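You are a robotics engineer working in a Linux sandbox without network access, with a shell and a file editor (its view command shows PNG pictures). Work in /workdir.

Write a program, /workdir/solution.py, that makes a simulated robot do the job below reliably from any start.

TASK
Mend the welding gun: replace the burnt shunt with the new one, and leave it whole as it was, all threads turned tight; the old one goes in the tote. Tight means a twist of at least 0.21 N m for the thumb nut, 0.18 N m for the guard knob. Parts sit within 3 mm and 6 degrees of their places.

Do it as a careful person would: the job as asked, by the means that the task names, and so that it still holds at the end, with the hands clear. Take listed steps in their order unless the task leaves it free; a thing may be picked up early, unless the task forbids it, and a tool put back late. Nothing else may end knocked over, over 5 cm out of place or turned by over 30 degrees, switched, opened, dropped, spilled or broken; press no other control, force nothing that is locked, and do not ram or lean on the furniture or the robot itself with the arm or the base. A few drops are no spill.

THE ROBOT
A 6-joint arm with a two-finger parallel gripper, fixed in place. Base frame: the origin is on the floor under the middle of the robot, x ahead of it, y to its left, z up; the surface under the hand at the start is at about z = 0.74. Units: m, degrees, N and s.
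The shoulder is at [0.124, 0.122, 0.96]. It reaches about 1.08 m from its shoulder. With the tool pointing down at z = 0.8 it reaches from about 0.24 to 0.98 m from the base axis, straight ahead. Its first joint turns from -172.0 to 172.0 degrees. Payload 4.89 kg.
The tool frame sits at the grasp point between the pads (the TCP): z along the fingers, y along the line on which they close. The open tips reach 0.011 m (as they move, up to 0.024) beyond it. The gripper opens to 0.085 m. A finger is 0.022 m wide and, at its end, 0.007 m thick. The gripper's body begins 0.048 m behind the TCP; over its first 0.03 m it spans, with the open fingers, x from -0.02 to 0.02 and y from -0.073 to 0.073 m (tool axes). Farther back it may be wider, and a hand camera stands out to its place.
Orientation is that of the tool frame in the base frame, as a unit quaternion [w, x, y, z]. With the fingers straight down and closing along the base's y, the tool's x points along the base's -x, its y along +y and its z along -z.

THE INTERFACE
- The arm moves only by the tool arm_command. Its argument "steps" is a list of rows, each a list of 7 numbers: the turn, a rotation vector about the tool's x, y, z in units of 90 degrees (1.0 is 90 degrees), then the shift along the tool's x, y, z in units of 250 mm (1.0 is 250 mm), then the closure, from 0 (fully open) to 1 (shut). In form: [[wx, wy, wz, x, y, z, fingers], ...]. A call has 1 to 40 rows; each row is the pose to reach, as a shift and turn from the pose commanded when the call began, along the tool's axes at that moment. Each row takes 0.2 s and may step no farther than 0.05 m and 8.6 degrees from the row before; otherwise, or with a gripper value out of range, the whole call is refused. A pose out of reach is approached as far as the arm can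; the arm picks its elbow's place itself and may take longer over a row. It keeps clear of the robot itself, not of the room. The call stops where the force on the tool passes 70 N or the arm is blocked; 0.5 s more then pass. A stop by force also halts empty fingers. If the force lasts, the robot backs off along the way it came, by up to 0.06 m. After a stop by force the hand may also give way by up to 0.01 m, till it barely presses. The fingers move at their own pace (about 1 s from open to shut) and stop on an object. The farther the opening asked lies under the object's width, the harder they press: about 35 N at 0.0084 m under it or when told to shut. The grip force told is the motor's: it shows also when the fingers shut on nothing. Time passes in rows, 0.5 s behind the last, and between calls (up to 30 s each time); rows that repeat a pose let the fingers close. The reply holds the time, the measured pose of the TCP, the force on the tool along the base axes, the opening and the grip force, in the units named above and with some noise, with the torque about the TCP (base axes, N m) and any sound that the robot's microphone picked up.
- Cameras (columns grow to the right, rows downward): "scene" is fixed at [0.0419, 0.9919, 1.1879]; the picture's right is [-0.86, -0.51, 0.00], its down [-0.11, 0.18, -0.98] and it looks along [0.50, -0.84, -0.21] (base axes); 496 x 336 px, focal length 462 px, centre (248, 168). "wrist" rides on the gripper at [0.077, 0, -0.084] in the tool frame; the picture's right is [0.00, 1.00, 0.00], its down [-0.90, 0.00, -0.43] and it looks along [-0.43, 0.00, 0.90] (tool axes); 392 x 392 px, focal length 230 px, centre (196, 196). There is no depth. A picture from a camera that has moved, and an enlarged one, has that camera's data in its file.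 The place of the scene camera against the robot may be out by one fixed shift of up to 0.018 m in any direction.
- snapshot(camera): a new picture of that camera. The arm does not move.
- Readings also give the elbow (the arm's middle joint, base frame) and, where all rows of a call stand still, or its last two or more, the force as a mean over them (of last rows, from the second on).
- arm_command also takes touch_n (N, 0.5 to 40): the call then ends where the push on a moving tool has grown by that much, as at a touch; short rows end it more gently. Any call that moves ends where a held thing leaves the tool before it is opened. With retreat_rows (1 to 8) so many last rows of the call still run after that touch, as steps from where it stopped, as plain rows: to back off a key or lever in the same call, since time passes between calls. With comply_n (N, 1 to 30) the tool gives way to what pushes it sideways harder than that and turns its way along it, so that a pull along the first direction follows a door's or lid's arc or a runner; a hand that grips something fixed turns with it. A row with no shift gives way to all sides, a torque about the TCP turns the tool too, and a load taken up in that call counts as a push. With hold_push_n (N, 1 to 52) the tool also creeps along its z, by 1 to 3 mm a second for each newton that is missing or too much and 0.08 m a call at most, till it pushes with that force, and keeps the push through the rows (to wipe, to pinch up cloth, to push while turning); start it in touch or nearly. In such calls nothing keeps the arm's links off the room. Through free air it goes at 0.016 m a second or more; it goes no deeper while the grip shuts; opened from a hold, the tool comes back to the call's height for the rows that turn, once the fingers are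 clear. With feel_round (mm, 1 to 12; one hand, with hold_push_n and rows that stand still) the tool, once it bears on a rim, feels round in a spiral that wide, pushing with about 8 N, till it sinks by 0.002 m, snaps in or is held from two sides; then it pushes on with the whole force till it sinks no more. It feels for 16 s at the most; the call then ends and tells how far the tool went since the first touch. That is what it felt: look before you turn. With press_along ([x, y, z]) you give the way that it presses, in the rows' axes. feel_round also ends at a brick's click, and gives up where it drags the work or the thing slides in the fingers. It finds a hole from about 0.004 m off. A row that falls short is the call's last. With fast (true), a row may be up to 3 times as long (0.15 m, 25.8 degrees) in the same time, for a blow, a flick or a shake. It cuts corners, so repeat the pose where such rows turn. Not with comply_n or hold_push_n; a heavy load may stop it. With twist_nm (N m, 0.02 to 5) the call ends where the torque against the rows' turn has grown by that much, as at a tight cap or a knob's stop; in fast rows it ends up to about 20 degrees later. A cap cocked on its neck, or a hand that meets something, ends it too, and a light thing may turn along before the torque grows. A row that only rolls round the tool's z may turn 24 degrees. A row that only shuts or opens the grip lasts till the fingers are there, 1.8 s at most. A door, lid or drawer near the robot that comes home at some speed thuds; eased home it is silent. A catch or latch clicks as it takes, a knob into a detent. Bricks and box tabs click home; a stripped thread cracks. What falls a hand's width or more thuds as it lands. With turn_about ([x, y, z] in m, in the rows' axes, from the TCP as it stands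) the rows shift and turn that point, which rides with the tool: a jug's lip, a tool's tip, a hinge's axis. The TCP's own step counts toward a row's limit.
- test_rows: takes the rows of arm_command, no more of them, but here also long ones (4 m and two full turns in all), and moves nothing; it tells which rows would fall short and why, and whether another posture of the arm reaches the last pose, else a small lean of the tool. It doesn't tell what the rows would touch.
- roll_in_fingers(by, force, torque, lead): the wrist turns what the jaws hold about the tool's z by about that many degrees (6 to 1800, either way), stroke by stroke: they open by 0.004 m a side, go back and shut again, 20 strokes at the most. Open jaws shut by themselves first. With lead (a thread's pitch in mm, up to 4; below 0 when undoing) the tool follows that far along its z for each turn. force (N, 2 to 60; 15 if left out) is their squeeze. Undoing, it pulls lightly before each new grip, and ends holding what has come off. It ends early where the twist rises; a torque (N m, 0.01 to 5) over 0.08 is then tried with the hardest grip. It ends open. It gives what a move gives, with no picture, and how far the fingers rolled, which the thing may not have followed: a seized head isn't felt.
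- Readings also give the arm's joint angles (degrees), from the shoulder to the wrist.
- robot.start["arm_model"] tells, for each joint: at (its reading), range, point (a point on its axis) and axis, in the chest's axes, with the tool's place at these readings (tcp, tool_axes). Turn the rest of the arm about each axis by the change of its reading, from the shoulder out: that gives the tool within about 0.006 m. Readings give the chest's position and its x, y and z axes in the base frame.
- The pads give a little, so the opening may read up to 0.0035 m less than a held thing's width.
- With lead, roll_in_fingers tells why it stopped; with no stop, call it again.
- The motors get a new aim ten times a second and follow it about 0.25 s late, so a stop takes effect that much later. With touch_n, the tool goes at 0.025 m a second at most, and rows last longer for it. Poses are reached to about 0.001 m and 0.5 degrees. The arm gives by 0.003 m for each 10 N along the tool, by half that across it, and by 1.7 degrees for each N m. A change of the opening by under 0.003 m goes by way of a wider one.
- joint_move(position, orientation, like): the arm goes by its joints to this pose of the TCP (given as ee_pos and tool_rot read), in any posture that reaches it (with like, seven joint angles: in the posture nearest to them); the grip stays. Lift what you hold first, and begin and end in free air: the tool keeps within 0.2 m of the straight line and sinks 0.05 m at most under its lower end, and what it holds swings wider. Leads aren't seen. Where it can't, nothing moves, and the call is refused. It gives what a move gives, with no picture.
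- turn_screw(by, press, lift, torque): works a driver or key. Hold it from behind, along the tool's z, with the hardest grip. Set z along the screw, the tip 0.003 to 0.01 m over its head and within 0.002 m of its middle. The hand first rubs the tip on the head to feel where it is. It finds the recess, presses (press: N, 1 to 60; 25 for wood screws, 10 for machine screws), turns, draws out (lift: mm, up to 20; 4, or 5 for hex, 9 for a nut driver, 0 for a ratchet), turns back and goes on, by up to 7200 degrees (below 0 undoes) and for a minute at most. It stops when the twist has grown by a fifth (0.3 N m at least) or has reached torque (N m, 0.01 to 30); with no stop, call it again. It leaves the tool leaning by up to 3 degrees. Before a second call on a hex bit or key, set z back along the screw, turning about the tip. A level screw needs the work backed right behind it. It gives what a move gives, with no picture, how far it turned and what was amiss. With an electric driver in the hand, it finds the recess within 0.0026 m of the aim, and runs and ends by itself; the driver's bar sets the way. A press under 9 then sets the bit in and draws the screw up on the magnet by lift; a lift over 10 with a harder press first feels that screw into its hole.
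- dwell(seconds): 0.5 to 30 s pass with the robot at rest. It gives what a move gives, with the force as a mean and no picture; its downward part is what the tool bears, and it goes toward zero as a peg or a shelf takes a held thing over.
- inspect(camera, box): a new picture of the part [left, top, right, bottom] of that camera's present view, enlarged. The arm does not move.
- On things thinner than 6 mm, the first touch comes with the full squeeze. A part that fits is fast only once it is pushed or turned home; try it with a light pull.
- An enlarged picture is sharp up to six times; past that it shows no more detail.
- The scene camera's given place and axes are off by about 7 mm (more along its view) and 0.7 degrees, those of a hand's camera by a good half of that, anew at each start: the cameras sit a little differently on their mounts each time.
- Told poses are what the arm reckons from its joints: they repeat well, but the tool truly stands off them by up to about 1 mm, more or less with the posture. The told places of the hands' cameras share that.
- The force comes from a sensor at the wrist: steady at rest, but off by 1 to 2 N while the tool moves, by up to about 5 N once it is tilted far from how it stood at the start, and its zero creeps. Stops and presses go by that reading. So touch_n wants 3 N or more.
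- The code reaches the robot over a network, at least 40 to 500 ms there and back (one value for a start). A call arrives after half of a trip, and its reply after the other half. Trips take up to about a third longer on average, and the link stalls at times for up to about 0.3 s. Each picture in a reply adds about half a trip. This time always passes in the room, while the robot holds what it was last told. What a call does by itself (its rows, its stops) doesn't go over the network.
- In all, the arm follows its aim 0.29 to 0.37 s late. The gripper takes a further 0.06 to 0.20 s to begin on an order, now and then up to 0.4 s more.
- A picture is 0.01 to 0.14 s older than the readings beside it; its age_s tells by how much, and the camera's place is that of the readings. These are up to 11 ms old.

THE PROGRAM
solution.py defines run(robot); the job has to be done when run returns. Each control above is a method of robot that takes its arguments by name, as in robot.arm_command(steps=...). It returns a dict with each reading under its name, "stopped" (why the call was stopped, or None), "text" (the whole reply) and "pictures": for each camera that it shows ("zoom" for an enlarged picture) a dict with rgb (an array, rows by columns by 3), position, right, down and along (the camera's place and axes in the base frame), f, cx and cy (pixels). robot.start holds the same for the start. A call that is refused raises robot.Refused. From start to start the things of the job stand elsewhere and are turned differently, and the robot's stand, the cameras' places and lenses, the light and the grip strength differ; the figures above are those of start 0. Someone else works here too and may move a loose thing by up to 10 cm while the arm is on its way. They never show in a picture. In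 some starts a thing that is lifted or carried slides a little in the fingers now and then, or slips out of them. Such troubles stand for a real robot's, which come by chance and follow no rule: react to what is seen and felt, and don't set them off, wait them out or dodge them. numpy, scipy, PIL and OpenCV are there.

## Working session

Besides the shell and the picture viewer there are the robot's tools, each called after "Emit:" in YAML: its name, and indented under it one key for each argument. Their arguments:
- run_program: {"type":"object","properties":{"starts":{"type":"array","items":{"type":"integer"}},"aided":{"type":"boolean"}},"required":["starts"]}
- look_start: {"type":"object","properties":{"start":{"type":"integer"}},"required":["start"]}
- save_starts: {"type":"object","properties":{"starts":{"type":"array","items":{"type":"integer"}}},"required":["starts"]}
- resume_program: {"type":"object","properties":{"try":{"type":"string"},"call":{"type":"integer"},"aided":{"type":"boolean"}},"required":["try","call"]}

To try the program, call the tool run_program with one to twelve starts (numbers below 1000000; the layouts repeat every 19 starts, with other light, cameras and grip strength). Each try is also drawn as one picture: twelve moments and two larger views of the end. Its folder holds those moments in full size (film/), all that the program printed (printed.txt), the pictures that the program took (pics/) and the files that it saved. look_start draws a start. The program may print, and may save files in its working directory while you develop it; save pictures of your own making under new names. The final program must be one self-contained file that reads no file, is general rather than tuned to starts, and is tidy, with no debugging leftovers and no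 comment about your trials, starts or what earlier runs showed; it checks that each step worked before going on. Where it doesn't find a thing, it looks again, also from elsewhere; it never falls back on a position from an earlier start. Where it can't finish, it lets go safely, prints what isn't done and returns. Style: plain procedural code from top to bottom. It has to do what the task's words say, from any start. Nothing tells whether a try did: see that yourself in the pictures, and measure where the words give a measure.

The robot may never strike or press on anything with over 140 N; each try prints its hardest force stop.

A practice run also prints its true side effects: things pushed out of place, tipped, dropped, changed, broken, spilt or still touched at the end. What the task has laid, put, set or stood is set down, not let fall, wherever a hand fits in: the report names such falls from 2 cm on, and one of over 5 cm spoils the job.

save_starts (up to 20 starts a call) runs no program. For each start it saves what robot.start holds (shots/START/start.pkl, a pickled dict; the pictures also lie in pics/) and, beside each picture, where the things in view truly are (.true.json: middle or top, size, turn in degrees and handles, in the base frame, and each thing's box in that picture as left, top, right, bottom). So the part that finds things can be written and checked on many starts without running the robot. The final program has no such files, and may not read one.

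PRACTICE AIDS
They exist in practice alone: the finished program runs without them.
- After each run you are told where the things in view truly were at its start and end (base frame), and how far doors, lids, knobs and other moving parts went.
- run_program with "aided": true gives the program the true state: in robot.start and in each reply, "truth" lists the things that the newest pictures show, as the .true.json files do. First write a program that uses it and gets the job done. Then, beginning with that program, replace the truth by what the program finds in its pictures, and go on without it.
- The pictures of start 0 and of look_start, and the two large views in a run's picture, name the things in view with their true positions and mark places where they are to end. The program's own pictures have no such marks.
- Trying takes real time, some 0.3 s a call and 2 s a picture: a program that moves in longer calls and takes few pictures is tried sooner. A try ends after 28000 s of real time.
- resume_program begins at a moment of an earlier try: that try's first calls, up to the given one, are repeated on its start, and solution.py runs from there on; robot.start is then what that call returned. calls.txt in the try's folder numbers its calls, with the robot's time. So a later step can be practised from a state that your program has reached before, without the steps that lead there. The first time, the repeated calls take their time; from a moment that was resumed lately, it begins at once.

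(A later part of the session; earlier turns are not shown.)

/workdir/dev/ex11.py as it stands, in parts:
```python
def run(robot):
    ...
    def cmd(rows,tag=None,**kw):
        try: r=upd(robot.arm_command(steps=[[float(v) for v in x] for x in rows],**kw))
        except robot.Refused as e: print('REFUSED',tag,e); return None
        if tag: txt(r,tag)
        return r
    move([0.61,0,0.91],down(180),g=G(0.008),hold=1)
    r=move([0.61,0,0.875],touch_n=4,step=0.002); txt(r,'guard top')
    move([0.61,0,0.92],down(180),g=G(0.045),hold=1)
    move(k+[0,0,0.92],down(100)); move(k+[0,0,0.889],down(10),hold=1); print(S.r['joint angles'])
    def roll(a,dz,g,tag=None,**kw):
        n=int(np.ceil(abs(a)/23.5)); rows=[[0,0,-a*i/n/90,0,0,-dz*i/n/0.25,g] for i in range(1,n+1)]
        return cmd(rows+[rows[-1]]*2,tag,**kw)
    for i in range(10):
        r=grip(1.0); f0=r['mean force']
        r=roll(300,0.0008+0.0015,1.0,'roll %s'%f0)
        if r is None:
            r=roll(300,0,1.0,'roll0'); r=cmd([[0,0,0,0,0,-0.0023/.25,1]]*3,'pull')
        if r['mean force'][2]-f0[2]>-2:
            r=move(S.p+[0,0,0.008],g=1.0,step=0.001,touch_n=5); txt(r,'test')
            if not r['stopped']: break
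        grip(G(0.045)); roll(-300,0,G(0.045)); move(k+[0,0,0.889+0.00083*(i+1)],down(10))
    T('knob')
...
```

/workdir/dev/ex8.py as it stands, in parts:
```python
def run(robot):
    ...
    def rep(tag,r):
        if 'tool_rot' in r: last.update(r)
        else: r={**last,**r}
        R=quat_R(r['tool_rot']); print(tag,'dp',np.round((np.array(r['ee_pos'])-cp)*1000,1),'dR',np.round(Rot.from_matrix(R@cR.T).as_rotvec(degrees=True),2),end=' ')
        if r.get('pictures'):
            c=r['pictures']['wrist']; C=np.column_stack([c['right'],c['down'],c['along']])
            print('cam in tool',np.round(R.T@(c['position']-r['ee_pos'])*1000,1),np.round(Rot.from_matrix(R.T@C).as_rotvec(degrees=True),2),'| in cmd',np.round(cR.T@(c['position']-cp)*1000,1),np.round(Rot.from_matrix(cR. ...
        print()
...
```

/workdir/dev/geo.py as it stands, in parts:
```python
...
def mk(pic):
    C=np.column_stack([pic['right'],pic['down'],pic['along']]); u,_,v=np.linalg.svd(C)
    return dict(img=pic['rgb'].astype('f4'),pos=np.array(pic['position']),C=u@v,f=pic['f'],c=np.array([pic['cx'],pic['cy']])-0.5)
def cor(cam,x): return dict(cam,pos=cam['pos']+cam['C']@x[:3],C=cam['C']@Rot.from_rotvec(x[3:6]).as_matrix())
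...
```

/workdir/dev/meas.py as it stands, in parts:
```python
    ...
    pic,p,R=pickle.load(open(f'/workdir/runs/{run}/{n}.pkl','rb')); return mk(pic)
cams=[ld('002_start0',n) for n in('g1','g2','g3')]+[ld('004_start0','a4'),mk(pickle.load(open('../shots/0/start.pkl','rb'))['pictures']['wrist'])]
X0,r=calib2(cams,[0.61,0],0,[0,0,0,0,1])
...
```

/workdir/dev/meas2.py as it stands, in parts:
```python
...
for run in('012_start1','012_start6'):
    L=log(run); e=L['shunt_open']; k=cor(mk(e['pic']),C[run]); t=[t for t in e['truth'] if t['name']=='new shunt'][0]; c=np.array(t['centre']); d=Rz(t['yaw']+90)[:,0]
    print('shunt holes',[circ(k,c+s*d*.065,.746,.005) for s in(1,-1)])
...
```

View /tmp/m2.png

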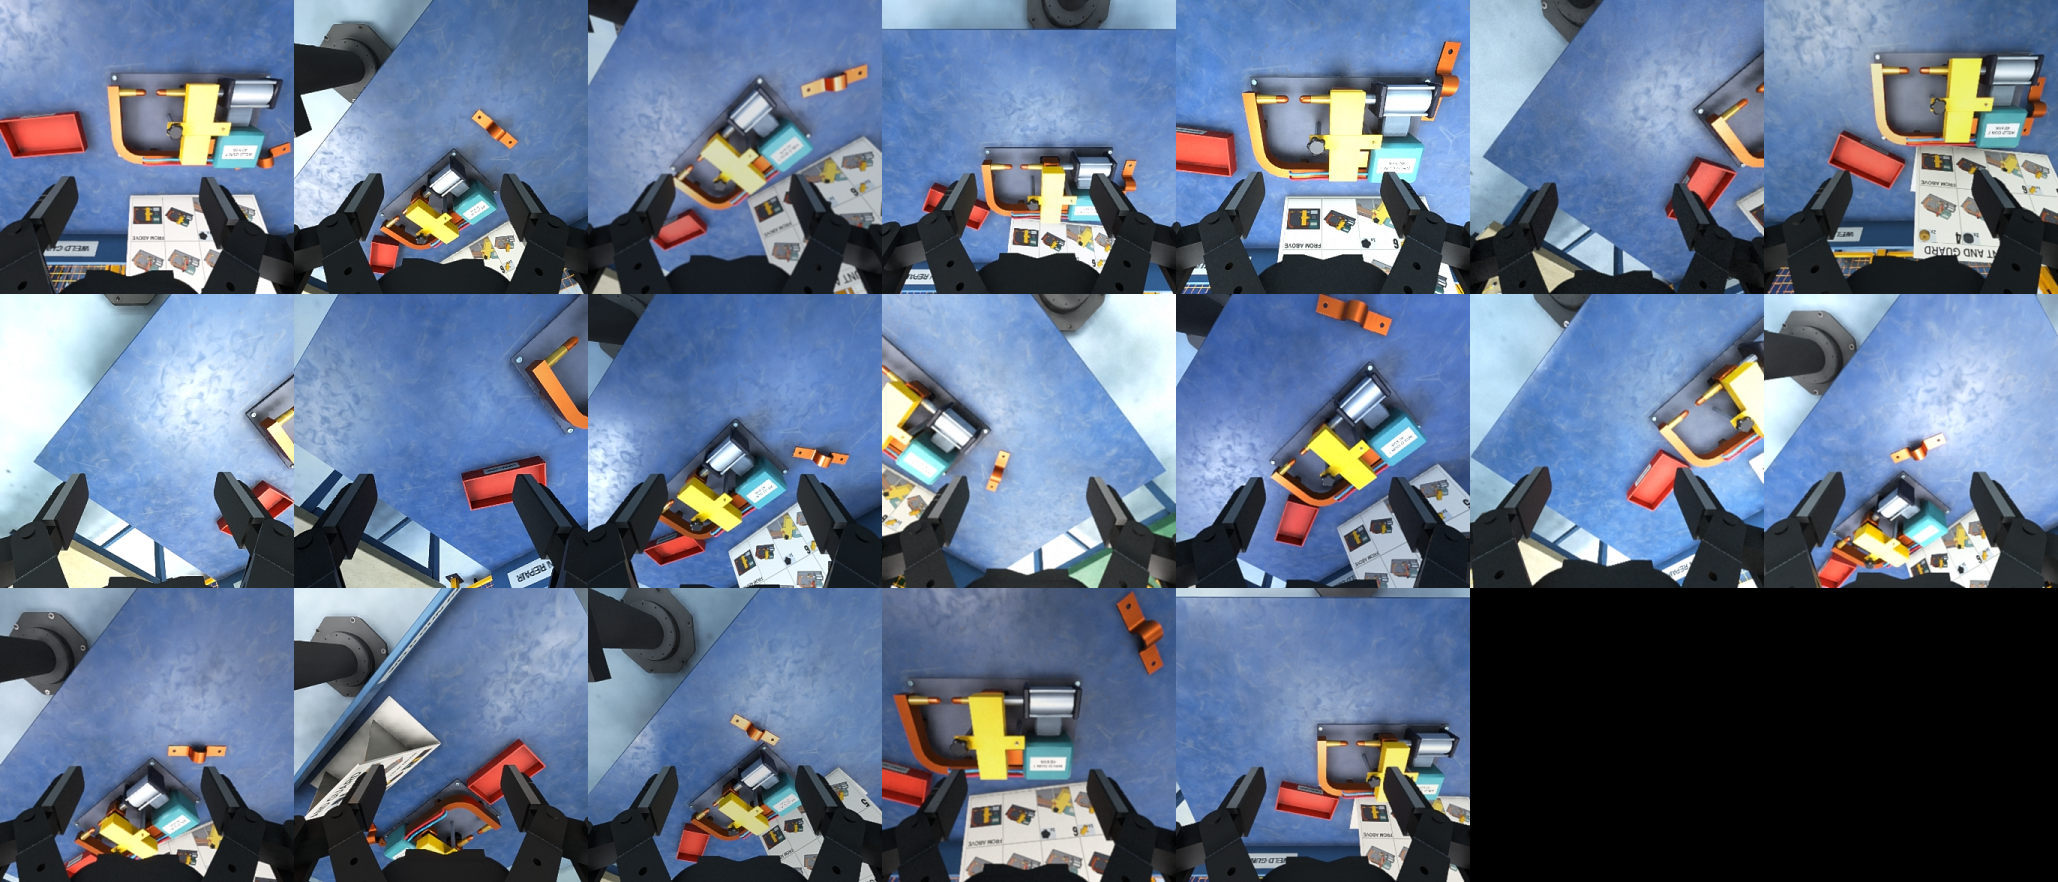

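View /tmp/m.png

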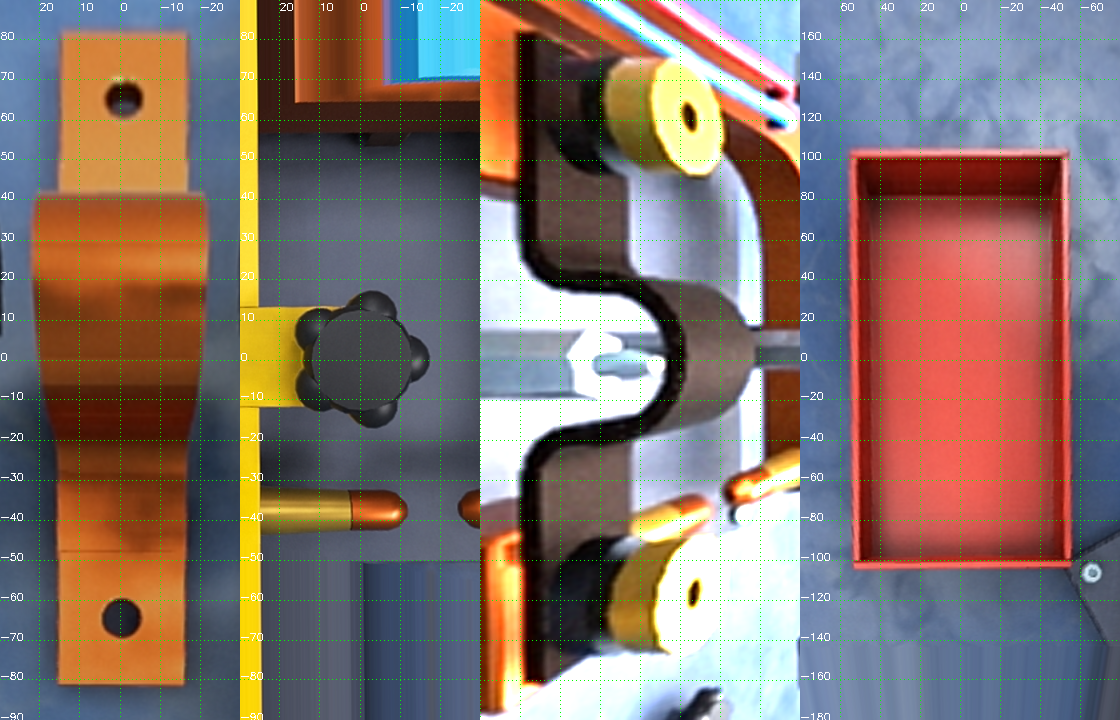

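```bash
mkdir -p /workdir/dev && cd /workdir/dev && cat > main.py <<'E'
"""Mend the welding gun: take it apart, swap the shunt, and put it together again.

Poses are 4 x 4 matrices in the base frame. A part's frame is at the middle of its underside, x along
its length. The gun's frame is on the bench under the guard's middle, x toward the leaflet.
"""
from types import SimpleNamespace as Record

import cv2
import numpy as np
from numpy.linalg import inv, norm
from scipy.optimize import least_squares
from scipy.spatial.transform import Rotation

BENCH_Z = 0.74          # rough height of the bench; the true one is felt
FULL_OPENING = 0.085
FINGER_REACH = 0.0242   # of the shut fingertips beyond the TCP
GIVE = 0.0003           # of the arm along the tool, in m per N
CARRY_HEIGHT = 0.15     # above the bench; clears the knob and the guard's posts
STROKE = 300            # degrees of wrist roll for each grip on a thread
TRIES = 5

# Fixed obstacles in the gun's frame: x from, x to, y from, y to, top.
FIXTURES = [
    (-0.112, 0.130, -0.198, 0.196, 0.008),      # base plate
    (-0.100, 0.122, -0.192, 0.175, 0.075),      # arms and cables
    (-0.100, 0.122, 0.058, 0.175, 0.083),       # cylinder and transformer
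    (-0.008, 0.008, -0.060, 0.060, 0.135),      # the guard's posts
    (0.160, 0.600, -0.300, 0.300, 0.090),       # room left for the leaflet, which leans back
    (0.200, 0.600, -0.300, 0.300, 0.270),
]

now = Record()          # the robot, its last reading, and all that is known of the work


class Setback(Exception):
    """A step did not work out."""


# ---------------------------------------------------------------- geometry

def pose(x=0.0, y=0.0, z=0.0, yaw=0.0):
    return nudge([x, y, z, 0.0, 0.0, np.radians(yaw)])


def nudge(values):
    """The pose for a shift and a rotation vector."""
    result = np.eye(4)
    result[:3, 3] = values[:3]
    result[:3, :3] = Rotation.from_rotvec(values[3:6]).as_matrix()
    return result


def pointing_down(x, y, z, yaw):
    return pose(x, y, z, yaw) @ np.diag([1.0, -1.0, -1.0, 1.0])


def raised(frame, height):
    return pose(z=height) @ frame


def apply(frame, points):
    return np.asarray(points) @ frame[:3, :3].T + frame[:3, 3]


def heading(frame):
    return np.degrees(np.arctan2(frame[1, 0], frame[0, 0]))


def tilt(frame):
    return np.degrees(np.arccos(min(1.0, abs(frame[2, 2]))))


def apart(a, b):
    return norm(a[:2, 3] - b[:2, 3])


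def wrap(angle, period=360):
    return (angle + period / 2) % period - period / 2


def lattice(xs, ys, zs):
    return np.stack(np.meshgrid(xs, ys, zs), -1).reshape(-1, 3)


# ---------------------------------------------------------------- the parts

def circle(x, y, radius, count):
    """Edge points as rows of x, y, outward normal x, y, and the height of the wall below."""
    angles = np.linspace(0, 2 * np.pi, count, endpoint=False)
    cos, sin = np.cos(angles), np.sin(angles)
    return np.column_stack([x + radius * cos, y + radius * sin, cos, sin, 0 * cos])


def sides(start, end, wall, count):
    """Edge points of a straight side (the part lies to its left) and of its three mirror images."""
    along = np.subtract(end, start) / norm(np.subtract(end, start))
    rows = np.array([[*point, along[1], -along[0], wall] for point in np.linspace(start, end, count)])
    return np.vstack([rows * [sx, sy, sx, sy, 1] for sx in (1, -1) for sy in (1, -1)])


def is_warm(rgb):
    return rgb[..., 0] > 1.1 * rgb[..., 2]


def is_yellow(rgb):
    return is_warm(rgb) & (rgb[..., 1] > 0.72 * rgb[..., 0]) & (rgb[..., 1] > 1.15 * rgb[..., 2])


def is_red(rgb):
    return is_warm(rgb) & (rgb[..., 0] > 1.25 * rgb[..., 1])


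def is_copper(rgb):
    return is_warm(rgb) & (rgb[..., 0] > 110)


def is_brass(rgb):
    return (rgb[..., 0] > 0.97 * rgb[..., 2]) & (rgb[..., 0] > 110)


def is_steel(rgb):
    return ~is_warm(rgb)


def is_dark(rgb):
    return rgb.max(-1) < 120


def make_kind(size, top, edges, face, colour, grasp=(0, 0, 0), width=0.0, turns=(0,), **more):
    """top: height of the edges; face: points on the coloured face; grasp: the TCP's x, height and yaw;
    width: the opening when gripped; turns: the yaws in which the part serves equally well."""
    is_round = len(turns) > 2
    return Record(size=np.array(size), top=top, edges=np.vstack(edges), face=face[:, :2], colour=colour,
                  hold=inv(pointing_down(grasp[0], 0, *grasp[1:])), width=width, turns=turns,
                  is_round=is_round, cell=0.0008 if is_round else 0.002, **{"pitch": 0.0, **more})


# pin: how far the stud stands above the seated part's underside; thread: the travel while it is engaged.
ANY_TURN = range(0, 360, 15)
KNOB = make_kind((0.035, 0.035, 0.023), 0.023, [circle(0, 0, 0.0128, 72)], circle(0, 0, 0.007, 16), is_dark,
                 (0, 0.028, 0), 0.033, ANY_TURN, pin=0.0115, pitch=0.001, thread=0.006, torque=0.38)
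NUT = make_kind((0.030, 0.030, 0.018), 0.018, [circle(0, 0, 0.0149, 72), circle(0, 0, 0.0041, 36)],
                circle(0, 0, 0.010, 16), is_brass,
                (0, 0.0265, 0), 0.0295, ANY_TURN, pin=0.012, pitch=0.00125, thread=0.0083, torque=0.42)
WASHER = make_kind((0.031, 0.031, 0.010), 0.010, [circle(0, 0, 0.0155, 72), circle(0, 0, 0.0045, 36)],
                   circle(0, 0, 0.010, 16), is_steel, (0, 0.0255, 0), 0.031, ANY_TURN, pin=0.022)
GUARD = make_kind((0.176, 0.132, 0.033), 0.033,
                  [sides((0.088, 0.002), (0.088, 0.026), 0.033, 7), sides((0.086, 0.028), (0.018, 0.028), 0.033, 14),
                   sides((0.014, 0.034), (0.014, 0.064), 0.002, 8), sides((0.012, 0.066), (0.002, 0.066), 0.002, 4)],
                  lattice(np.linspace(-0.08, 0.08, 9), (-0.02, 0, 0.02), 0), is_yellow,
                  (-0.028, 0.028, 0), 0.056, pin=0.014)
SHUNT_SHAPE = ((0.164, 0.032, 0.043), 0.006,
               [sides((0.082, 0.002), (0.082, 0.014), 0.006, 6), sides((0.080, 0.016), (0.038, 0.016), 0.006, 12),
                circle(0.065, 0, 0.0049, 20), circle(-0.065, 0, 0.0049, 20)],
               lattice((-0.076, -0.054, -0.044, 0.044, 0.054, 0.076), (-0.01, 0, 0.01), 0))
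NEW_SHUNT = make_kind(*SHUNT_SHAPE, is_copper, (0, 0.037, 90), 0.043, (0, 180), pin=0.028)
BURNT_SHUNT = make_kind(*SHUNT_SHAPE, is_dark, (0, 0.037, 90), 0.043, (0, 180), pin=0.028)
TOTE = make_kind((0.208, 0.108, 0.035), 0.035,
                 [sides((0.104, 0.004), (0.104, 0.050), 0.035, 10), sides((0.100, 0.054), (0.004, 0.054), 0.035, 18)],
                 lattice(np.linspace(-0.09, 0.09, 9), (-0.04, 0.04), 0), is_red)
TOTE_FLOOR = 0.004

# Name, kind, and seat in the gun's frame.
PARTS = [
    ("knob", KNOB, (0, -0.052, 0.121)),
    ("guard", GUARD, (0, 0, 0.088)),
    ("front nut", NUT, (-0.065, 0, 0.086)),
    ("rear nut", NUT, (0.065, 0, 0.086)),
    ("front washer", WASHER, (-0.065, 0, 0.076)),
    ("rear washer", WASHER, (0.065, 0, 0.076)),
    ("burnt shunt", BURNT_SHUNT, (0, 0, 0.070)),
    ("new shunt", NEW_SHUNT, (0, 0, 0.070)),
    ("tote", TOTE, (0, 0, 0)),
]


def corners(kind):
    return lattice((-0.5, 0.5), (-0.5, 0.5), (0, 1)) * kind.size


# ---------------------------------------------------------------- moving the arm

def note(reading):
    w, x, y, z = reading["tool_rot"]
    now.reading = reading
    now.tool = nudge([*reading["ee_pos"], *Rotation.from_quat([x, y, z, w]).as_rotvec()])
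    return reading


def command(rows, **options):
    """Run rows of turn (degrees) and shift (m); tell whether they were stopped."""
    steps = [[*(np.divide(row[:3], 90)), *(np.divide(row[3:], 0.25)), now.closure] for row in rows]
    stopped = note(now.robot.arm_command(steps=np.array(steps).tolist(), **options))["stopped"]
    if now.held is not None:
        if stopped:
            note(now.robot.arm_command(steps=[[0, 0, 0, 0, 0, 0, now.closure]] * 4))
        if now.reading["opening"] < 0.6 * now.held.kind.width:
            part, now.held = now.held, None
            part.place = pose(*now.tool[:2, 3], now.gun[2, 3], heading(now.tool @ now.hold))
            raise Setback(f"the {part.name} slipped out of the fingers")
    return bool(stopped)


def set_opening(width):
    now.closure = float(np.clip(1 - width / FULL_OPENING, 0, 1))
    command([[0] * 6])


def lift_force():
    return now.reading.get("mean force", now.reading["force"])[2]


def wrist_angle(tool):
    """The last joint's angle with the tool pointing down at this pose."""
    x, y = tool[:2, 3] - now.shoulder[:2]
    first_joint = np.degrees(np.arctan2(y, x) - np.arcsin(0.134 / max(np.hypot(x, y), 0.2)))
    return wrap(first_joint + 180 - heading(tool))


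def spare_reach(tool):
    rise = tool[2, 3] + 0.242 - now.shoulder[2]
    return np.hypot(np.sqrt(0.815 ** 2 - rise ** 2) + 0.1, 0.127) - norm(tool[:2, 3] - now.shoulder[:2])


def within_reach(tool):
    outward = tool[:2, 3] - now.shoulder[:2]
    return pose(*(outward / norm(outward) * min(0.0, spare_reach(tool)))) @ tool


def move(goal, step=0.04, pivot=(0, 0, 0), **options):
    """Take the pivot straight to its place at the goal, rolling the way that the wrist's range allows."""
    for _ in range(5):
        start = now.tool
        roll_by = wrap(heading(goal) - heading(start))
        roll_by += 360 * round((now.reading["joint angles"][6] - roll_by - wrist_angle(goal)) / 360)
        lean = Rotation.from_matrix((pose(yaw=-roll_by) @ goal @ inv(start))[:3, :3]).as_rotvec()
        origin, shift = apply(start, pivot), apply(goal, pivot) - apply(start, pivot)
        count = 1 + int(max(norm(shift) / step, (abs(roll_by) + np.degrees(norm(lean))) / 8))
        limit = 20 if abs(roll_by) > 160 else 38
        rows = []
        for share in np.arange(1, min(count, limit) + 1) / count:
            between = pose(yaw=share * roll_by) @ nudge([0, 0, 0, *(share * lean)]) @ start
            between[:3, 3] = origin + share * shift - between[:3, :3] @ pivot
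            relative = inv(start) @ between
            rows.append([*Rotation.from_matrix(relative[:3, :3]).as_rotvec(degrees=True), *relative[:3, 3]])
        if command(rows + rows[-1:] * 2, **options):
            return True
        if count <= limit:
            break
    return False


def go(goal, **options):
    """A move that should meet nothing."""
    if move(within_reach(goal), **options):
        raise Setback(f"the hand met something ({now.reading['stopped'] or 'by touch'})")


def lower(goal):
    """Move gently toward the goal; tell whether something was touched."""
    return move(goal, step=0.002, touch_n=4)


def roll(angle, rise=0.0, pull=0.0, **options):
    """Roll anticlockwise as seen from above while rising; then pull up a little more."""
    count = 1 + int(abs(angle) / 23.5)
    rows = [[0, 0, -angle * share, 0, 0, -rise * share] for share in np.arange(1, count + 1) / count]
    return command(rows + [[0, 0, -angle, 0, 0, -rise - pull]] * 3, **options)


def carry_height():
    hang = FINGER_REACH if now.held is None else max(FINGER_REACH, now.hold[2, 3])
    return now.gun[2, 3] + CARRY_HEIGHT + hang


def rise():
    if now.tool[2, 3] < carry_height() - 0.005:
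        go(raised(now.tool, carry_height() - now.tool[2, 3]))


def travel(goal):
    """Go up, across on the side away from the leaflet, and gently down to the goal."""
    if apart(now.tool, goal) > 0.01 or abs(wrap(heading(goal) - heading(now.tool))) > 10:
        height = max(carry_height(), now.tool[2, 3], goal[2, 3])
        ends = [raised(end, height - end[2, 3]) for end in (now.tool, goal)]
        clear = [pose(*(now.gun[:2, 0] * min(0.0, 0.07 - (inv(now.gun) @ end)[0, 3]))) @ end for end in ends]
        for waypoint in (ends[0], *clear, ends[1]):
            if norm(within_reach(waypoint) - now.tool) > 0.02:
                go(waypoint)
    if goal[2, 3] < min(carry_height(), now.tool[2, 3]) - 0.005:
        go(goal, step=0.005, touch_n=8)
    else:
        go(goal)


# ---------------------------------------------------------------- keeping clear

def hand_points(width):
    """Points on the underside of the fingers, knuckles, body and camera, in the tool's frame."""
    both = np.array([-1, 1])
    return np.vstack([lattice(0.011 * both, (width / 2 + 0.01) * both, 0.022),
                      lattice(0.02 * both, (width / 2 + 0.035) * both, -0.002),
                      lattice(0.04 * both, 0.075 * both, -0.04),
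                      lattice((0.05, 0.11), 0.03 * both, -0.06)])


def clearance(points, ignoring=(), fixtures=True):
    """How far the points keep from the fixtures and the loose things; below zero where they intrude."""
    boxes = [(now.gun, box) for box in FIXTURES if fixtures]
    for part in now.parts.values():
        if part.place is not None and not part.on_gun and part.name not in ignoring:
            x, y, top = part.kind.size
            boxes.append((part.place, (-x / 2, x / 2, -y / 2, y / 2, top)))
    least = 1.0
    for frame, (x0, x1, y0, y1, top) in boxes:
        x, y, z = apply(inv(frame), points).T
        least = min(least, np.max([x0 - x, x - x1, y0 - y, y - y1, z - top], axis=0).min())
    return least


def open_width(kind):
    return kind.width + 0.017


def hand_pose(part, place, hold):
    """Of the tool poses that have the part at this place, the one with room for the hand."""
    def merit(tool):
        room = clearance(apply(tool, hand_points(open_width(part.kind))), (part.name, now.aside))
        wrist = abs(wrist_angle(tool))
        return min(room, 0.01) - (wrist > 165) - 1e-5 * wrist - 2e-5 * abs(wrap(heading(tool) - now.work_yaw))

    return max((place @ pose(yaw=turn) @ inv(hold) for turn in part.kind.turns), key=merit)


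def free_spot(part):
    """A place on the bench near the gun, within reach and with room all round."""
    outline = lattice(np.linspace(-0.5, 0.5, 9), np.linspace(-0.5, 0.5, 7), 0) * part.kind.size
    hand = apply(inv(part.kind.hold), hand_points(open_width(part.kind)))
    best, best_merit = None, -np.inf
    for x, y, _ in lattice(np.arange(-0.33, 0.3, 0.02), np.arange(-0.52, 0.53, 0.02), 0):
        place = pose(*apply(now.gun, (x, y, 0)), now.work_yaw)
        if spare_reach(raised(place @ inv(part.kind.hold), 0.05)) < 0.015 or (x > 0.08 and abs(y) < 0.42):
            continue
        room = min(clearance(apply(place, outline), (part.name,)) - 0.02,
                   clearance(apply(place, hand), (part.name,)))
        merit = 8 * min(room, 0.035) - np.hypot(x, y) - sum(apart(place, bad) < 0.06 for bad in now.bad_spots)
        merit += 1.5 * min(0.2, apart(place, now.parts["new shunt"].place))
        if room > 0.008 and merit > best_merit:
            best, best_merit = place, merit
    if best is None:
        raise Setback(f"there is no room on the bench for the {part.name}")
    return best


# ---------------------------------------------------------------- seeing

def make_view(picture):
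    told = np.eye(4)
    told[:3, :3] = Rotation.from_matrix(np.column_stack([picture[k] for k in ("right", "down", "along")])).as_matrix()
    told[:3, 3] = picture["position"]
    image = np.asarray(picture["rgb"], np.float32)
    return Record(told=told, camera=told, image=image, seen=np.ones(image.shape[:2], np.float32),
                  f=picture["f"], centre=np.array([picture["cx"], picture["cy"]]) - 0.5)


def project(view, points, camera=None):
    local = apply(inv(view.camera if camera is None else camera), points)
    return view.centre + view.f * local[..., :2] / np.maximum(local[..., 2:], 1e-3)


def sample(image, pixels):
    x, y = np.moveaxis(np.clip(pixels, -1e4, 1e4).astype(np.float32), -1, 0)
    return cv2.remap(image, x, y, cv2.INTER_LINEAR)


def hide(view, points):
    hull = cv2.convexHull(np.clip(project(view, points), -1e4, 1e4).astype(np.int32))
    cv2.fillConvexPoly(view.seen, hull, 0.0)


def hand_view(picture, tool, opening):
    """A view from the wrist camera, with the hand masked out."""
    view = make_view(picture)
    view.camera = view.told @ now.camera_error
    half, tip = opening / 2, FINGER_REACH - 2.4 * max(0.0, opening - 0.012) ** 2
    for side in (1, -1):
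        finger = lattice((-0.012, 0.012), (half, half + 0.009), (tip + 0.001, tip - 0.04))
        knuckle = np.vstack([lattice((-0.014, 0.02), (half + 0.002, half + 0.036), tip - 0.036),
                             lattice((-0.02, 0.02), (0.012, 0.08), -0.06)])
        for points in (finger, knuckle):
            hide(view, apply(tool, points * [1, side, 1]))
    hide(view, apply(tool, lattice((-0.02, 0.038), (-0.04, 0.04), (-0.05, -0.08))))
    return view


def look(at=None, radius=0.0):
    """A new wrist view, enlarged round the point `at` if one is given."""
    if at is None:
        picture = now.robot.snapshot(camera="wrist")["pictures"]["wrist"]
    else:
        camera = now.tool @ now.mount @ now.camera_error
        size = now.lens.image.shape[0]
        half = min(size / 2, now.lens.f * radius / apply(inv(camera), at)[2])
        middle = np.clip(project(now.lens, at, camera), half, size - half)
        box = [int(value) for value in (*(middle - half), *(middle + half))]
        picture = now.robot.inspect(camera="wrist", box=box)["pictures"]["zoom"]
    now.tool = make_view(picture).told @ inv(now.mount)
    return hand_view(picture, now.tool, now.reading["opening"])


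def trace(view, kind, place, reach):
    """Search across the outline, up to reach pixels, for the picture's edges.

    Gives the model points that met one, the pixels and normals there, and how many points are in view.
    """
    xy, outward, wall = kind.edges[:, :2], kind.edges[:, 2:4], kind.edges[:, 4]
    facing = ((apply(inv(place), view.camera[:3, 3])[:2] - xy) * outward).sum(1) > 0
    points = np.column_stack([xy, kind.top - wall * facing])
    pixels = project(view, apply(place, points))
    along = project(view, apply(place, points + 1e-4 * np.column_stack([-outward[:, 1], outward[:, 0], 0 * wall])))
    normals = (along - pixels)[:, ::-1] * [1, -1] / np.maximum(norm(along - pixels, axis=1, keepdims=True), 1e-9)
    offsets = np.arange(-reach - 1, reach + 1.01, 0.25)
    lines = pixels[:, None] + offsets[:, None] * normals[:, None]
    profile = sample(cv2.GaussianBlur(view.image, (0, 0), 0.7), lines)
    slope, offsets = norm(profile[:, 4:] - profile[:, :-4], axis=2), offsets[2:-2]
    peak = np.argmax(slope * np.exp(-(offsets / reach) ** 2), axis=1)
    strength = slope[np.arange(len(peak)), peak]
    weights = np.clip(slope - 0.6 * strength[:, None], 0, None) * (abs(offsets - offsets[peak, None]) < 1.8)
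    found = pixels + normals * ((weights @ offsets) / (weights.sum(1) + 1e-9))[:, None]
    visible = sample(view.seen, lines[:, len(offsets) // 2 - 4:len(offsets) // 2 + 9]).min(1) > 0.99
    good = visible & (strength > 4)
    return points[good], found[good], normals[good], visible.sum()


def misfit(view, place, traced, camera=None):
    points, found, normals, _ = traced
    return ((project(view, apply(place, points), camera) - found) * normals).sum(1)


def pixels_per_metre(view, place):
    return view.f / max(apply(inv(view.camera), place[:3, 3])[2], 0.03)


def refine(view, kind, place, free):
    """Fit the outline to the picture; also give the share of it that lies on edges.

    A part lying level may shift and yaw; a free one may also rise and tilt.
    """
    spread = np.array([0.01, 0.01, 0.01, 0.1, 0.1, 0.1])
    loose = np.array([True, True, free, free, free, not kind.is_round])
    scale = pixels_per_metre(view, place)
    tolerance = max(0.8, 0.0004 * scale)
    face = raised(np.eye(4), kind.top)

    def moved(values):
        change = np.zeros(6)
        change[loose] = values * spread[loose]
        return place @ face @ nudge(change) @ inv(face)

    values = np.zeros(loose.sum())
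    for reach in np.linspace(max(3.0, 2.0 * kind.cell * scale), 2 * tolerance, 4):
        traced = trace(view, kind, moved(values), reach)
        if len(traced[0]) < 0.25 * len(kind.edges):
            return place, 0.0
        values = least_squares(lambda v: np.append(misfit(view, moved(v), traced), v), values,
                               loss="cauchy", f_scale=reach / 4).x
    return moved(values), np.sum(abs(misfit(view, moved(values), traced)) < tolerance) / traced[3]


def candidates(view, kind, near, radius, swing):
    """The likeliest level places within radius and swing (degrees) of `near`, by outline and colour."""
    margin = int(norm(kind.size[:2]) / 2 / kind.cell) + 2
    span = int(radius / kind.cell)
    axis = np.arange(-span - margin, span + margin + 1) * kind.cell
    level = pose(*near[:3, 3], heading(near))
    pixels = project(view, apply(level, lattice(axis, axis, kind.top))).reshape(len(axis), len(axis), 2)
    blur = max(0.5, 0.5 * kind.cell * pixels_per_metre(view, near))
    flat = sample(cv2.GaussianBlur(view.image, (0, 0), blur), pixels)
    seen = cv2.erode(sample(view.seen, pixels), np.ones((5, 5))) > 0.99
    slope = (cv2.Sobel(flat, -1, 1, 0) + 1j * cv2.Sobel(flat, -1, 0, 1)) / 8
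    doubled = (slope ** 2).sum(-1)      # the doubled angle makes light-to-dark and dark-to-light alike
    doubled /= abs(doubled) + 25
    features = (np.dstack([doubled.real, doubled.imag, kind.colour(flat)]) * seen[..., None]).astype(np.float32)

    yaws = [0] if kind.is_round else np.arange(-swing, swing + 1, 2.5)
    best = np.full((2 * span + 1, 2 * span + 1), -1.0)
    best_yaw = np.zeros_like(best)
    for yaw in yaws:
        turn = np.exp(1j * np.radians(yaw))
        normal = (kind.edges[:, 2:4] @ [1, 1j] * turn) ** 2
        template = np.zeros((2 * margin + 1, 2 * margin + 1, 3), np.float32)
        for channel, (points, weight) in enumerate([(kind.edges, 0.7 * normal.real), (kind.edges, 0.7 * normal.imag),
                                                    (kind.face, 0.3)]):
            spots = points[:, :2] @ [1, 1j] * turn / kind.cell + margin * (1 + 1j)
            np.add.at(template, (np.rint(spots.imag).astype(int), np.rint(spots.real).astype(int), channel),
                      weight / len(points))
        score = cv2.matchTemplate(features, template, cv2.TM_CCORR)
        best_yaw[score > best] = yaw
        best = np.maximum(best, score)

    places = []
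    for _ in range(4):
        _, score, _, (column, row) = cv2.minMaxLoc(best)
        if score > 0.45:
            places.append((score, level @ pose((column - span) * kind.cell, (row - span) * kind.cell, 0,
                                               best_yaw[row, column])))
        cv2.circle(best, (column, row), margin // 4, -1.0, -1)
    return places


def find(view, part, near, radius, swing=90, free=False):
    """The part's place in this view, or None."""
    kind = part.kind
    others = [other.place for other in now.parts.values()
              if other is not part and other.kind.is_round and not other.on_gun and other is not now.held]
    for _, rough in candidates(view, kind, near, radius, swing):
        if kind.is_round and any(apart(rough, other) < 0.015 for other in others):
            continue
        place, support = refine(view, kind, rough, free)
        if support > 0.6:
            return place
    return None


def look_closely(part, near, radius, free=False):
    """Find a part that is expected within radius of a place close under the hand."""
    if part.kind.is_round:
        view = look(apply(near, (0, 0, part.kind.top)), radius + 0.022)
    else:
        view = look()
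    if now.held not in (None, part):
        hide(view, apply(now.tool @ now.hold, corners(now.held.kind)))
    return find(view, part, near, radius, 20, free)


def seek(part):
    """Find a loose thing: from above where it was last seen, then from higher up and from round about."""
    last = apply(inv(now.gun), part.place[:3, 3])
    for dx, dy, height in [(0, 0, 0.21), (0, 0, 0.32), (-0.12, 0.15, 0.3), (-0.12, -0.15, 0.3),
                           (0.1, -0.2, 0.32), (0.1, 0.2, 0.32), (-0.2, 0, 0.3)]:
        x = last[0] + dx if height > 0.31 else min(last[0] + dx, 0.07)
        travel(pointing_down(*apply(now.gun, (x, last[1] + dy, height)), now.work_yaw))
        view = look()
        if now.held is not None:
            hide(view, apply(now.tool @ now.hold, corners(now.held.kind)))
        place = find(view, part, part.place, 1.2 * height)
        if place is not None:
            part.place = place
            return
    raise Setback(f"the {part.name} is nowhere to be seen")


# ---------------------------------------------------------------- finding the gun

def gun_from_scene():
    """Where the fixed camera sees the most yellow at the guard's height, within the arm's reach."""
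    view = make_view(now.robot.snapshot(camera="scene")["pictures"]["scene"])
    axis = np.arange(-0.9, 0.9, 0.005)
    grid = lattice(axis, axis, BENCH_Z + 0.11).reshape(len(axis), len(axis), 3)
    rgb = sample(view.image, project(view, grid))
    yellow = is_yellow(rgb) * (rgb[..., 1] - rgb[..., 2])
    yellow = cv2.GaussianBlur(yellow * (abs(norm(grid[..., :2], axis=2) - 0.65) < 0.25), (0, 0), 8)
    return grid[np.unravel_index(np.argmax(yellow), yellow.shape)][:2]


def find_gun():
    """Find the guard with the wrist camera; the teal transformer tells which way round the gun stands."""
    guard = now.parts["guard"]
    x, y = gun_from_scene()
    bearing = np.degrees(np.arctan2(y, x))
    ahead = np.degrees(np.arctan2(now.tool[1, 3], now.tool[0, 3]))
    stations = [(np.hypot(x, y) - 0.03, bearing)] + [(0.6, ahead + side) for side in (0, 30, -30, 60, -60)]
    for distance, bearing in stations:
        go(pose(yaw=bearing) @ pointing_down(distance, 0, BENCH_Z + 0.36, 180))
        view = look()
        place = find(view, guard, pose(*now.tool[:2, 3], BENCH_Z + guard.offset[2]), 0.3)
        if place is not None:
            def teal(gun):
                top = lattice(np.linspace(0.03, 0.11, 9), np.linspace(0.07, 0.16, 9), 0.082)
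                return np.mean(sample(view.image, project(view, apply(gun, top))[None]) @ [-1, 2, -1])

            set_gun(max((place @ pose(z=-guard.offset[2], yaw=turn) for turn in (0, 180)), key=teal))
            return
    raise Setback("the gun is nowhere to be seen")


def set_gun(gun):
    now.gun = gun
    now.work_yaw = min((heading(gun), heading(gun) + 180), key=lambda yaw: abs(wrist_angle(pose(*gun[:3, 3], yaw))))
    for part in now.parts.values():
        part.seat = pose(*apply(gun, part.offset), now.work_yaw)
        if part.on_gun:
            part.place = part.seat


def feel_height():
    """Touch the guard's top to learn the true height of the work."""
    set_opening(0.008)
    top = now.parts["guard"].offset[2] + GUARD.top
    touch = pointing_down(*apply(now.gun, (-0.045, 0, top + FINGER_REACH)), now.work_yaw)
    travel(raised(touch, 0.035))
    if not lower(raised(touch, -0.03)):
        raise Setback("the guard was not felt")
    set_gun(raised(now.gun, now.tool[2, 3] - touch[2, 3]))
    rise()
    set_opening(FULL_OPENING)


def calibrate():
    """Fit the wrist camera's error and the gun's place to the guard's outline in views from all round."""
    guard = now.parts["guard"]
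    views, mounts = [], []
    for x, y, height, turn in [(0.03, 0, 0.23, -90), (0.03, 0, 0.23, 90), (0.03, 0, 0.23, 0), (0.01, 0, 0.185, 0),
                               (0.1, 0.25, 0.38, 0), (0.1, -0.25, 0.38, 0)]:
        frame = pose(*now.gun[:3, 3], now.work_yaw)
        travel(frame @ pointing_down(x if height > 0.3 else 0, y, height, turn))
        tool = now.tool
        views.append(look())
        mounts.append(inv(tool) @ views[-1].told)
    now.mount[:3, 3] = np.mean(mounts, axis=0)[:3, 3]
    now.mount[:3, :3] = Rotation.from_matrix(np.array(mounts)[:, :3, :3]).mean().as_matrix()

    def unpack(values):
        return now.camera_error @ nudge(values[:6] / 1000), pose(values[6] / 1000, values[7] / 1000, 0, values[8] / 10)

    def misfits(values):
        error, change = unpack(values)
        return np.concatenate([misfit(view, guard.seat @ change, edges, view.told @ error)
                               for view, edges in zip(views, traced)])

    values = np.zeros(9)
    for reach in (16, 10, 6, 3, 2, 2):
        error, change = unpack(values)
        for view in views:
            view.camera = view.told @ error
        traced = [trace(view, GUARD, guard.seat @ change, reach) for view in views]
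        values = least_squares(misfits, values, loss="cauchy", f_scale=reach / 6).x
    if np.sum(abs(misfits(values)) < 0.8) < 0.5 * len(views) * len(GUARD.edges):
        raise Setback("the guard's outline does not fit the pictures")
    now.camera_error, change = unpack(values)
    set_gun(guard.seat @ change @ inv(guard.seat) @ now.gun)
    return views[-2:]


def survey():
    """Find the gun, the new shunt and the tote."""
    find_gun()
    feel_height()
    views = calibrate()
    for part, side in ((now.parts["tote"], -0.3), (now.parts["new shunt"], 0.3)):
        found = [find(view, part, now.gun, 0.55) for view in views]
        found = [place for place in found if place is not None]
        part.place = found[0] if found else now.gun @ pose(y=side)
        if not found:
            seek(part)


# ---------------------------------------------------------------- taking and setting down

def shut_on(part):
    set_opening(0.0)
    if abs(now.reading["opening"] - part.kind.width) > 0.005:
        width = now.reading["opening"]
        set_opening(open_width(part.kind))
        raise Setback(f"the fingers shut to {1000 * width:.0f} mm, which is not the {part.name}")


def take_hold(part):
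    now.held, now.hold, part.on_gun = part, part.kind.hold, False


def release():
    part, now.held = now.held, None
    part.place = pose(*(now.tool @ now.hold)[:3, 3], heading(now.tool @ now.hold))
    set_opening(open_width(part.kind))


def hover_height(kind):
    """How far above the grasp the fingertips are clear of the part."""
    return kind.size[2] + FINGER_REACH - kind.hold[2, 3] + 0.008


def approach(part):
    """Bring the open fingers just above the part and measure where it is; give the pose of the grasp."""
    kind = part.kind
    for _ in range(TRIES):
        hover = raised(hand_pose(part, part.place, kind.hold), hover_height(kind))
        if abs(now.reading["opening"] - open_width(kind)) > 0.003:
            rise()
            set_opening(open_width(kind))
        travel(hover)
        place = look_closely(part, part.place, 0.012)
        if place is None and part.on_gun:
            raise Setback(f"the {part.name} is not seen on the gun")
        if place is None:
            seek(part)
            continue
        part.place = place
        grasp = hand_pose(part, place, kind.hold)
        if abs(wrap(heading(grasp) - heading(hover))) < 25:
            go(raised(grasp, hover_height(kind)))
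            return grasp
    raise Setback(f"the {part.name} does not stay in one place")


def reach_down(part, grasp):
    if lower(grasp) and now.tool[2, 3] > grasp[2, 3] + 0.002:
        raise Setback(f"the fingers met something beside the {part.name}")


def new_grip(axis, wrist):
    """Open the fingers and turn the wrist to this angle, with the TCP at the place `axis`."""
    roll(now.reading["joint angles"][6] - wrist, axis[2, 3] - now.tool[2, 3])
    if apart(now.tool, axis) > 0.0008 or tilt(now.tool) > 0.8:
        move(pointing_down(*axis[:3, 3], heading(now.tool)))


def unscrew(part, grasp):
    """Undo it stroke by stroke, with a light pull after each, till it comes away."""
    kind = part.kind
    lead = kind.pitch * STROKE / 360
    for stroke in range(int(kind.thread / lead) + 6):
        new_grip(raised(grasp, min(stroke * lead, kind.thread)), STROKE / 2)
        unloaded = lift_force()
        shut_on(part)
        roll(STROKE, lead, pull=0.003)
        if lift_force() > unloaded - 4:
            return
        set_opening(open_width(kind))
    raise Setback(f"the {part.name} does not come off its thread")


def record_stud(part):
    """A nut or the knob shows exactly where its stud is, and so where the parts under it belong."""
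    for other in now.parts.values():
        if other.kind.is_round and other.offset[:2] == part.offset[:2]:
            other.seat = pose(*part.place[:2, 3], other.seat[2, 3], now.work_yaw)
    front, rear = (now.parts[name].seat[:3, 3] for name in ("front nut", "rear nut"))
    yaw = np.degrees(np.arctan2(*(rear - front)[1::-1]))
    shunt = now.parts["new shunt"]
    shunt.seat = pose(*(front + rear)[:2] / 2, shunt.seat[2, 3], yaw)


def take(part):
    """Get the part into the hand and up to the carrying height."""
    if now.held is not part:
        grasp = approach(part)
        reach_down(part, grasp)
        if part.on_gun and part.kind.pitch:
            record_stud(part)
            unscrew(part, grasp)
        else:
            shut_on(part)
        was_on_gun = part.on_gun
        take_hold(part)
        if was_on_gun:
            go(raised(now.tool, part.kind.pin + 0.004), step=0.003, touch_n=15)
    rise()


def foot_height(place):
    """How far the held part's underside is above this place."""
    return (now.tool @ now.hold)[2, 3] - place[2, 3]


def set_down(part, place):
    """Lower the held part till it bears, and let go only if that is at about the place's height."""
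    goal = hand_pose(part, place, now.hold)
    travel(raised(goal, 0.02))
    if not lower(raised(goal, -0.008)) or foot_height(place) > 0.014:
        now.bad_spots.append(place)
        raise Setback(f"the {part.name} found no level place to stand")
    release()
    part.place[2, 3] = place[2, 3]
    rise()


def park(part):
    take(part)
    set_down(part, free_spot(part))


def discard(part):
    """Lay the part in the tote, which is looked at again from just above its rim."""
    tote = now.parts["tote"]
    take(part)
    now.aside = tote.name
    for _ in range(TRIES):
        travel(raised(hand_pose(part, tote.place, now.hold), TOTE.top + 0.025))
        place = look_closely(tote, tote.place, 0.03)
        if place is None:
            seek(tote)
            continue
        moved, tote.place = apart(place, tote.place), place
        if moved < 0.008:
            set_down(part, raised(place, TOTE_FLOOR))
            break
    now.aside = None
    if now.held is part:
        raise Setback("the tote does not stay in one place")
    place = look_closely(part, part.place, 0.03)
    if place is None or apart(place, tote.place) > 0.04:
        raise Setback(f"the {part.name} is not seen in the tote")


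# ---------------------------------------------------------------- putting together

def measure_hold(part):
    """See how the part sits in the fingers."""
    place = look_closely(part, now.tool @ now.hold, 0.012, free=True)
    if place is None or tilt(place @ inv(now.tool @ part.kind.hold)) > 8:
        raise Setback(f"the {part.name} does not sit well in the fingers")
    now.hold = inv(now.tool) @ place


def slip_on(part):
    """Lower the held part over its stud, as far as its seat or the start of its thread."""
    kind = part.kind
    rest = raised(part.seat, kind.thread if kind.pitch else 0.0)
    margin = 0.002 if kind.pitch else 0.003
    for _ in range(3):
        travel(raised(hand_pose(part, part.seat, now.hold), kind.pin + 0.014))
        measure_hold(part)
        goal = hand_pose(part, rest, now.hold)
        go(raised(goal, rest[2, 3] * 0 + part.seat[2, 3] + kind.pin + 0.005 - rest[2, 3]))
        lower(raised(goal, -0.005))
        if foot_height(rest) > margin:
            command([[0] * 6] * 5, hold_push_n=8, feel_round=4)
            if foot_height(rest) > margin:
                move(raised(now.tool, 0.002))
                lower(raised(now.tool, -foot_height(rest) - 0.005))
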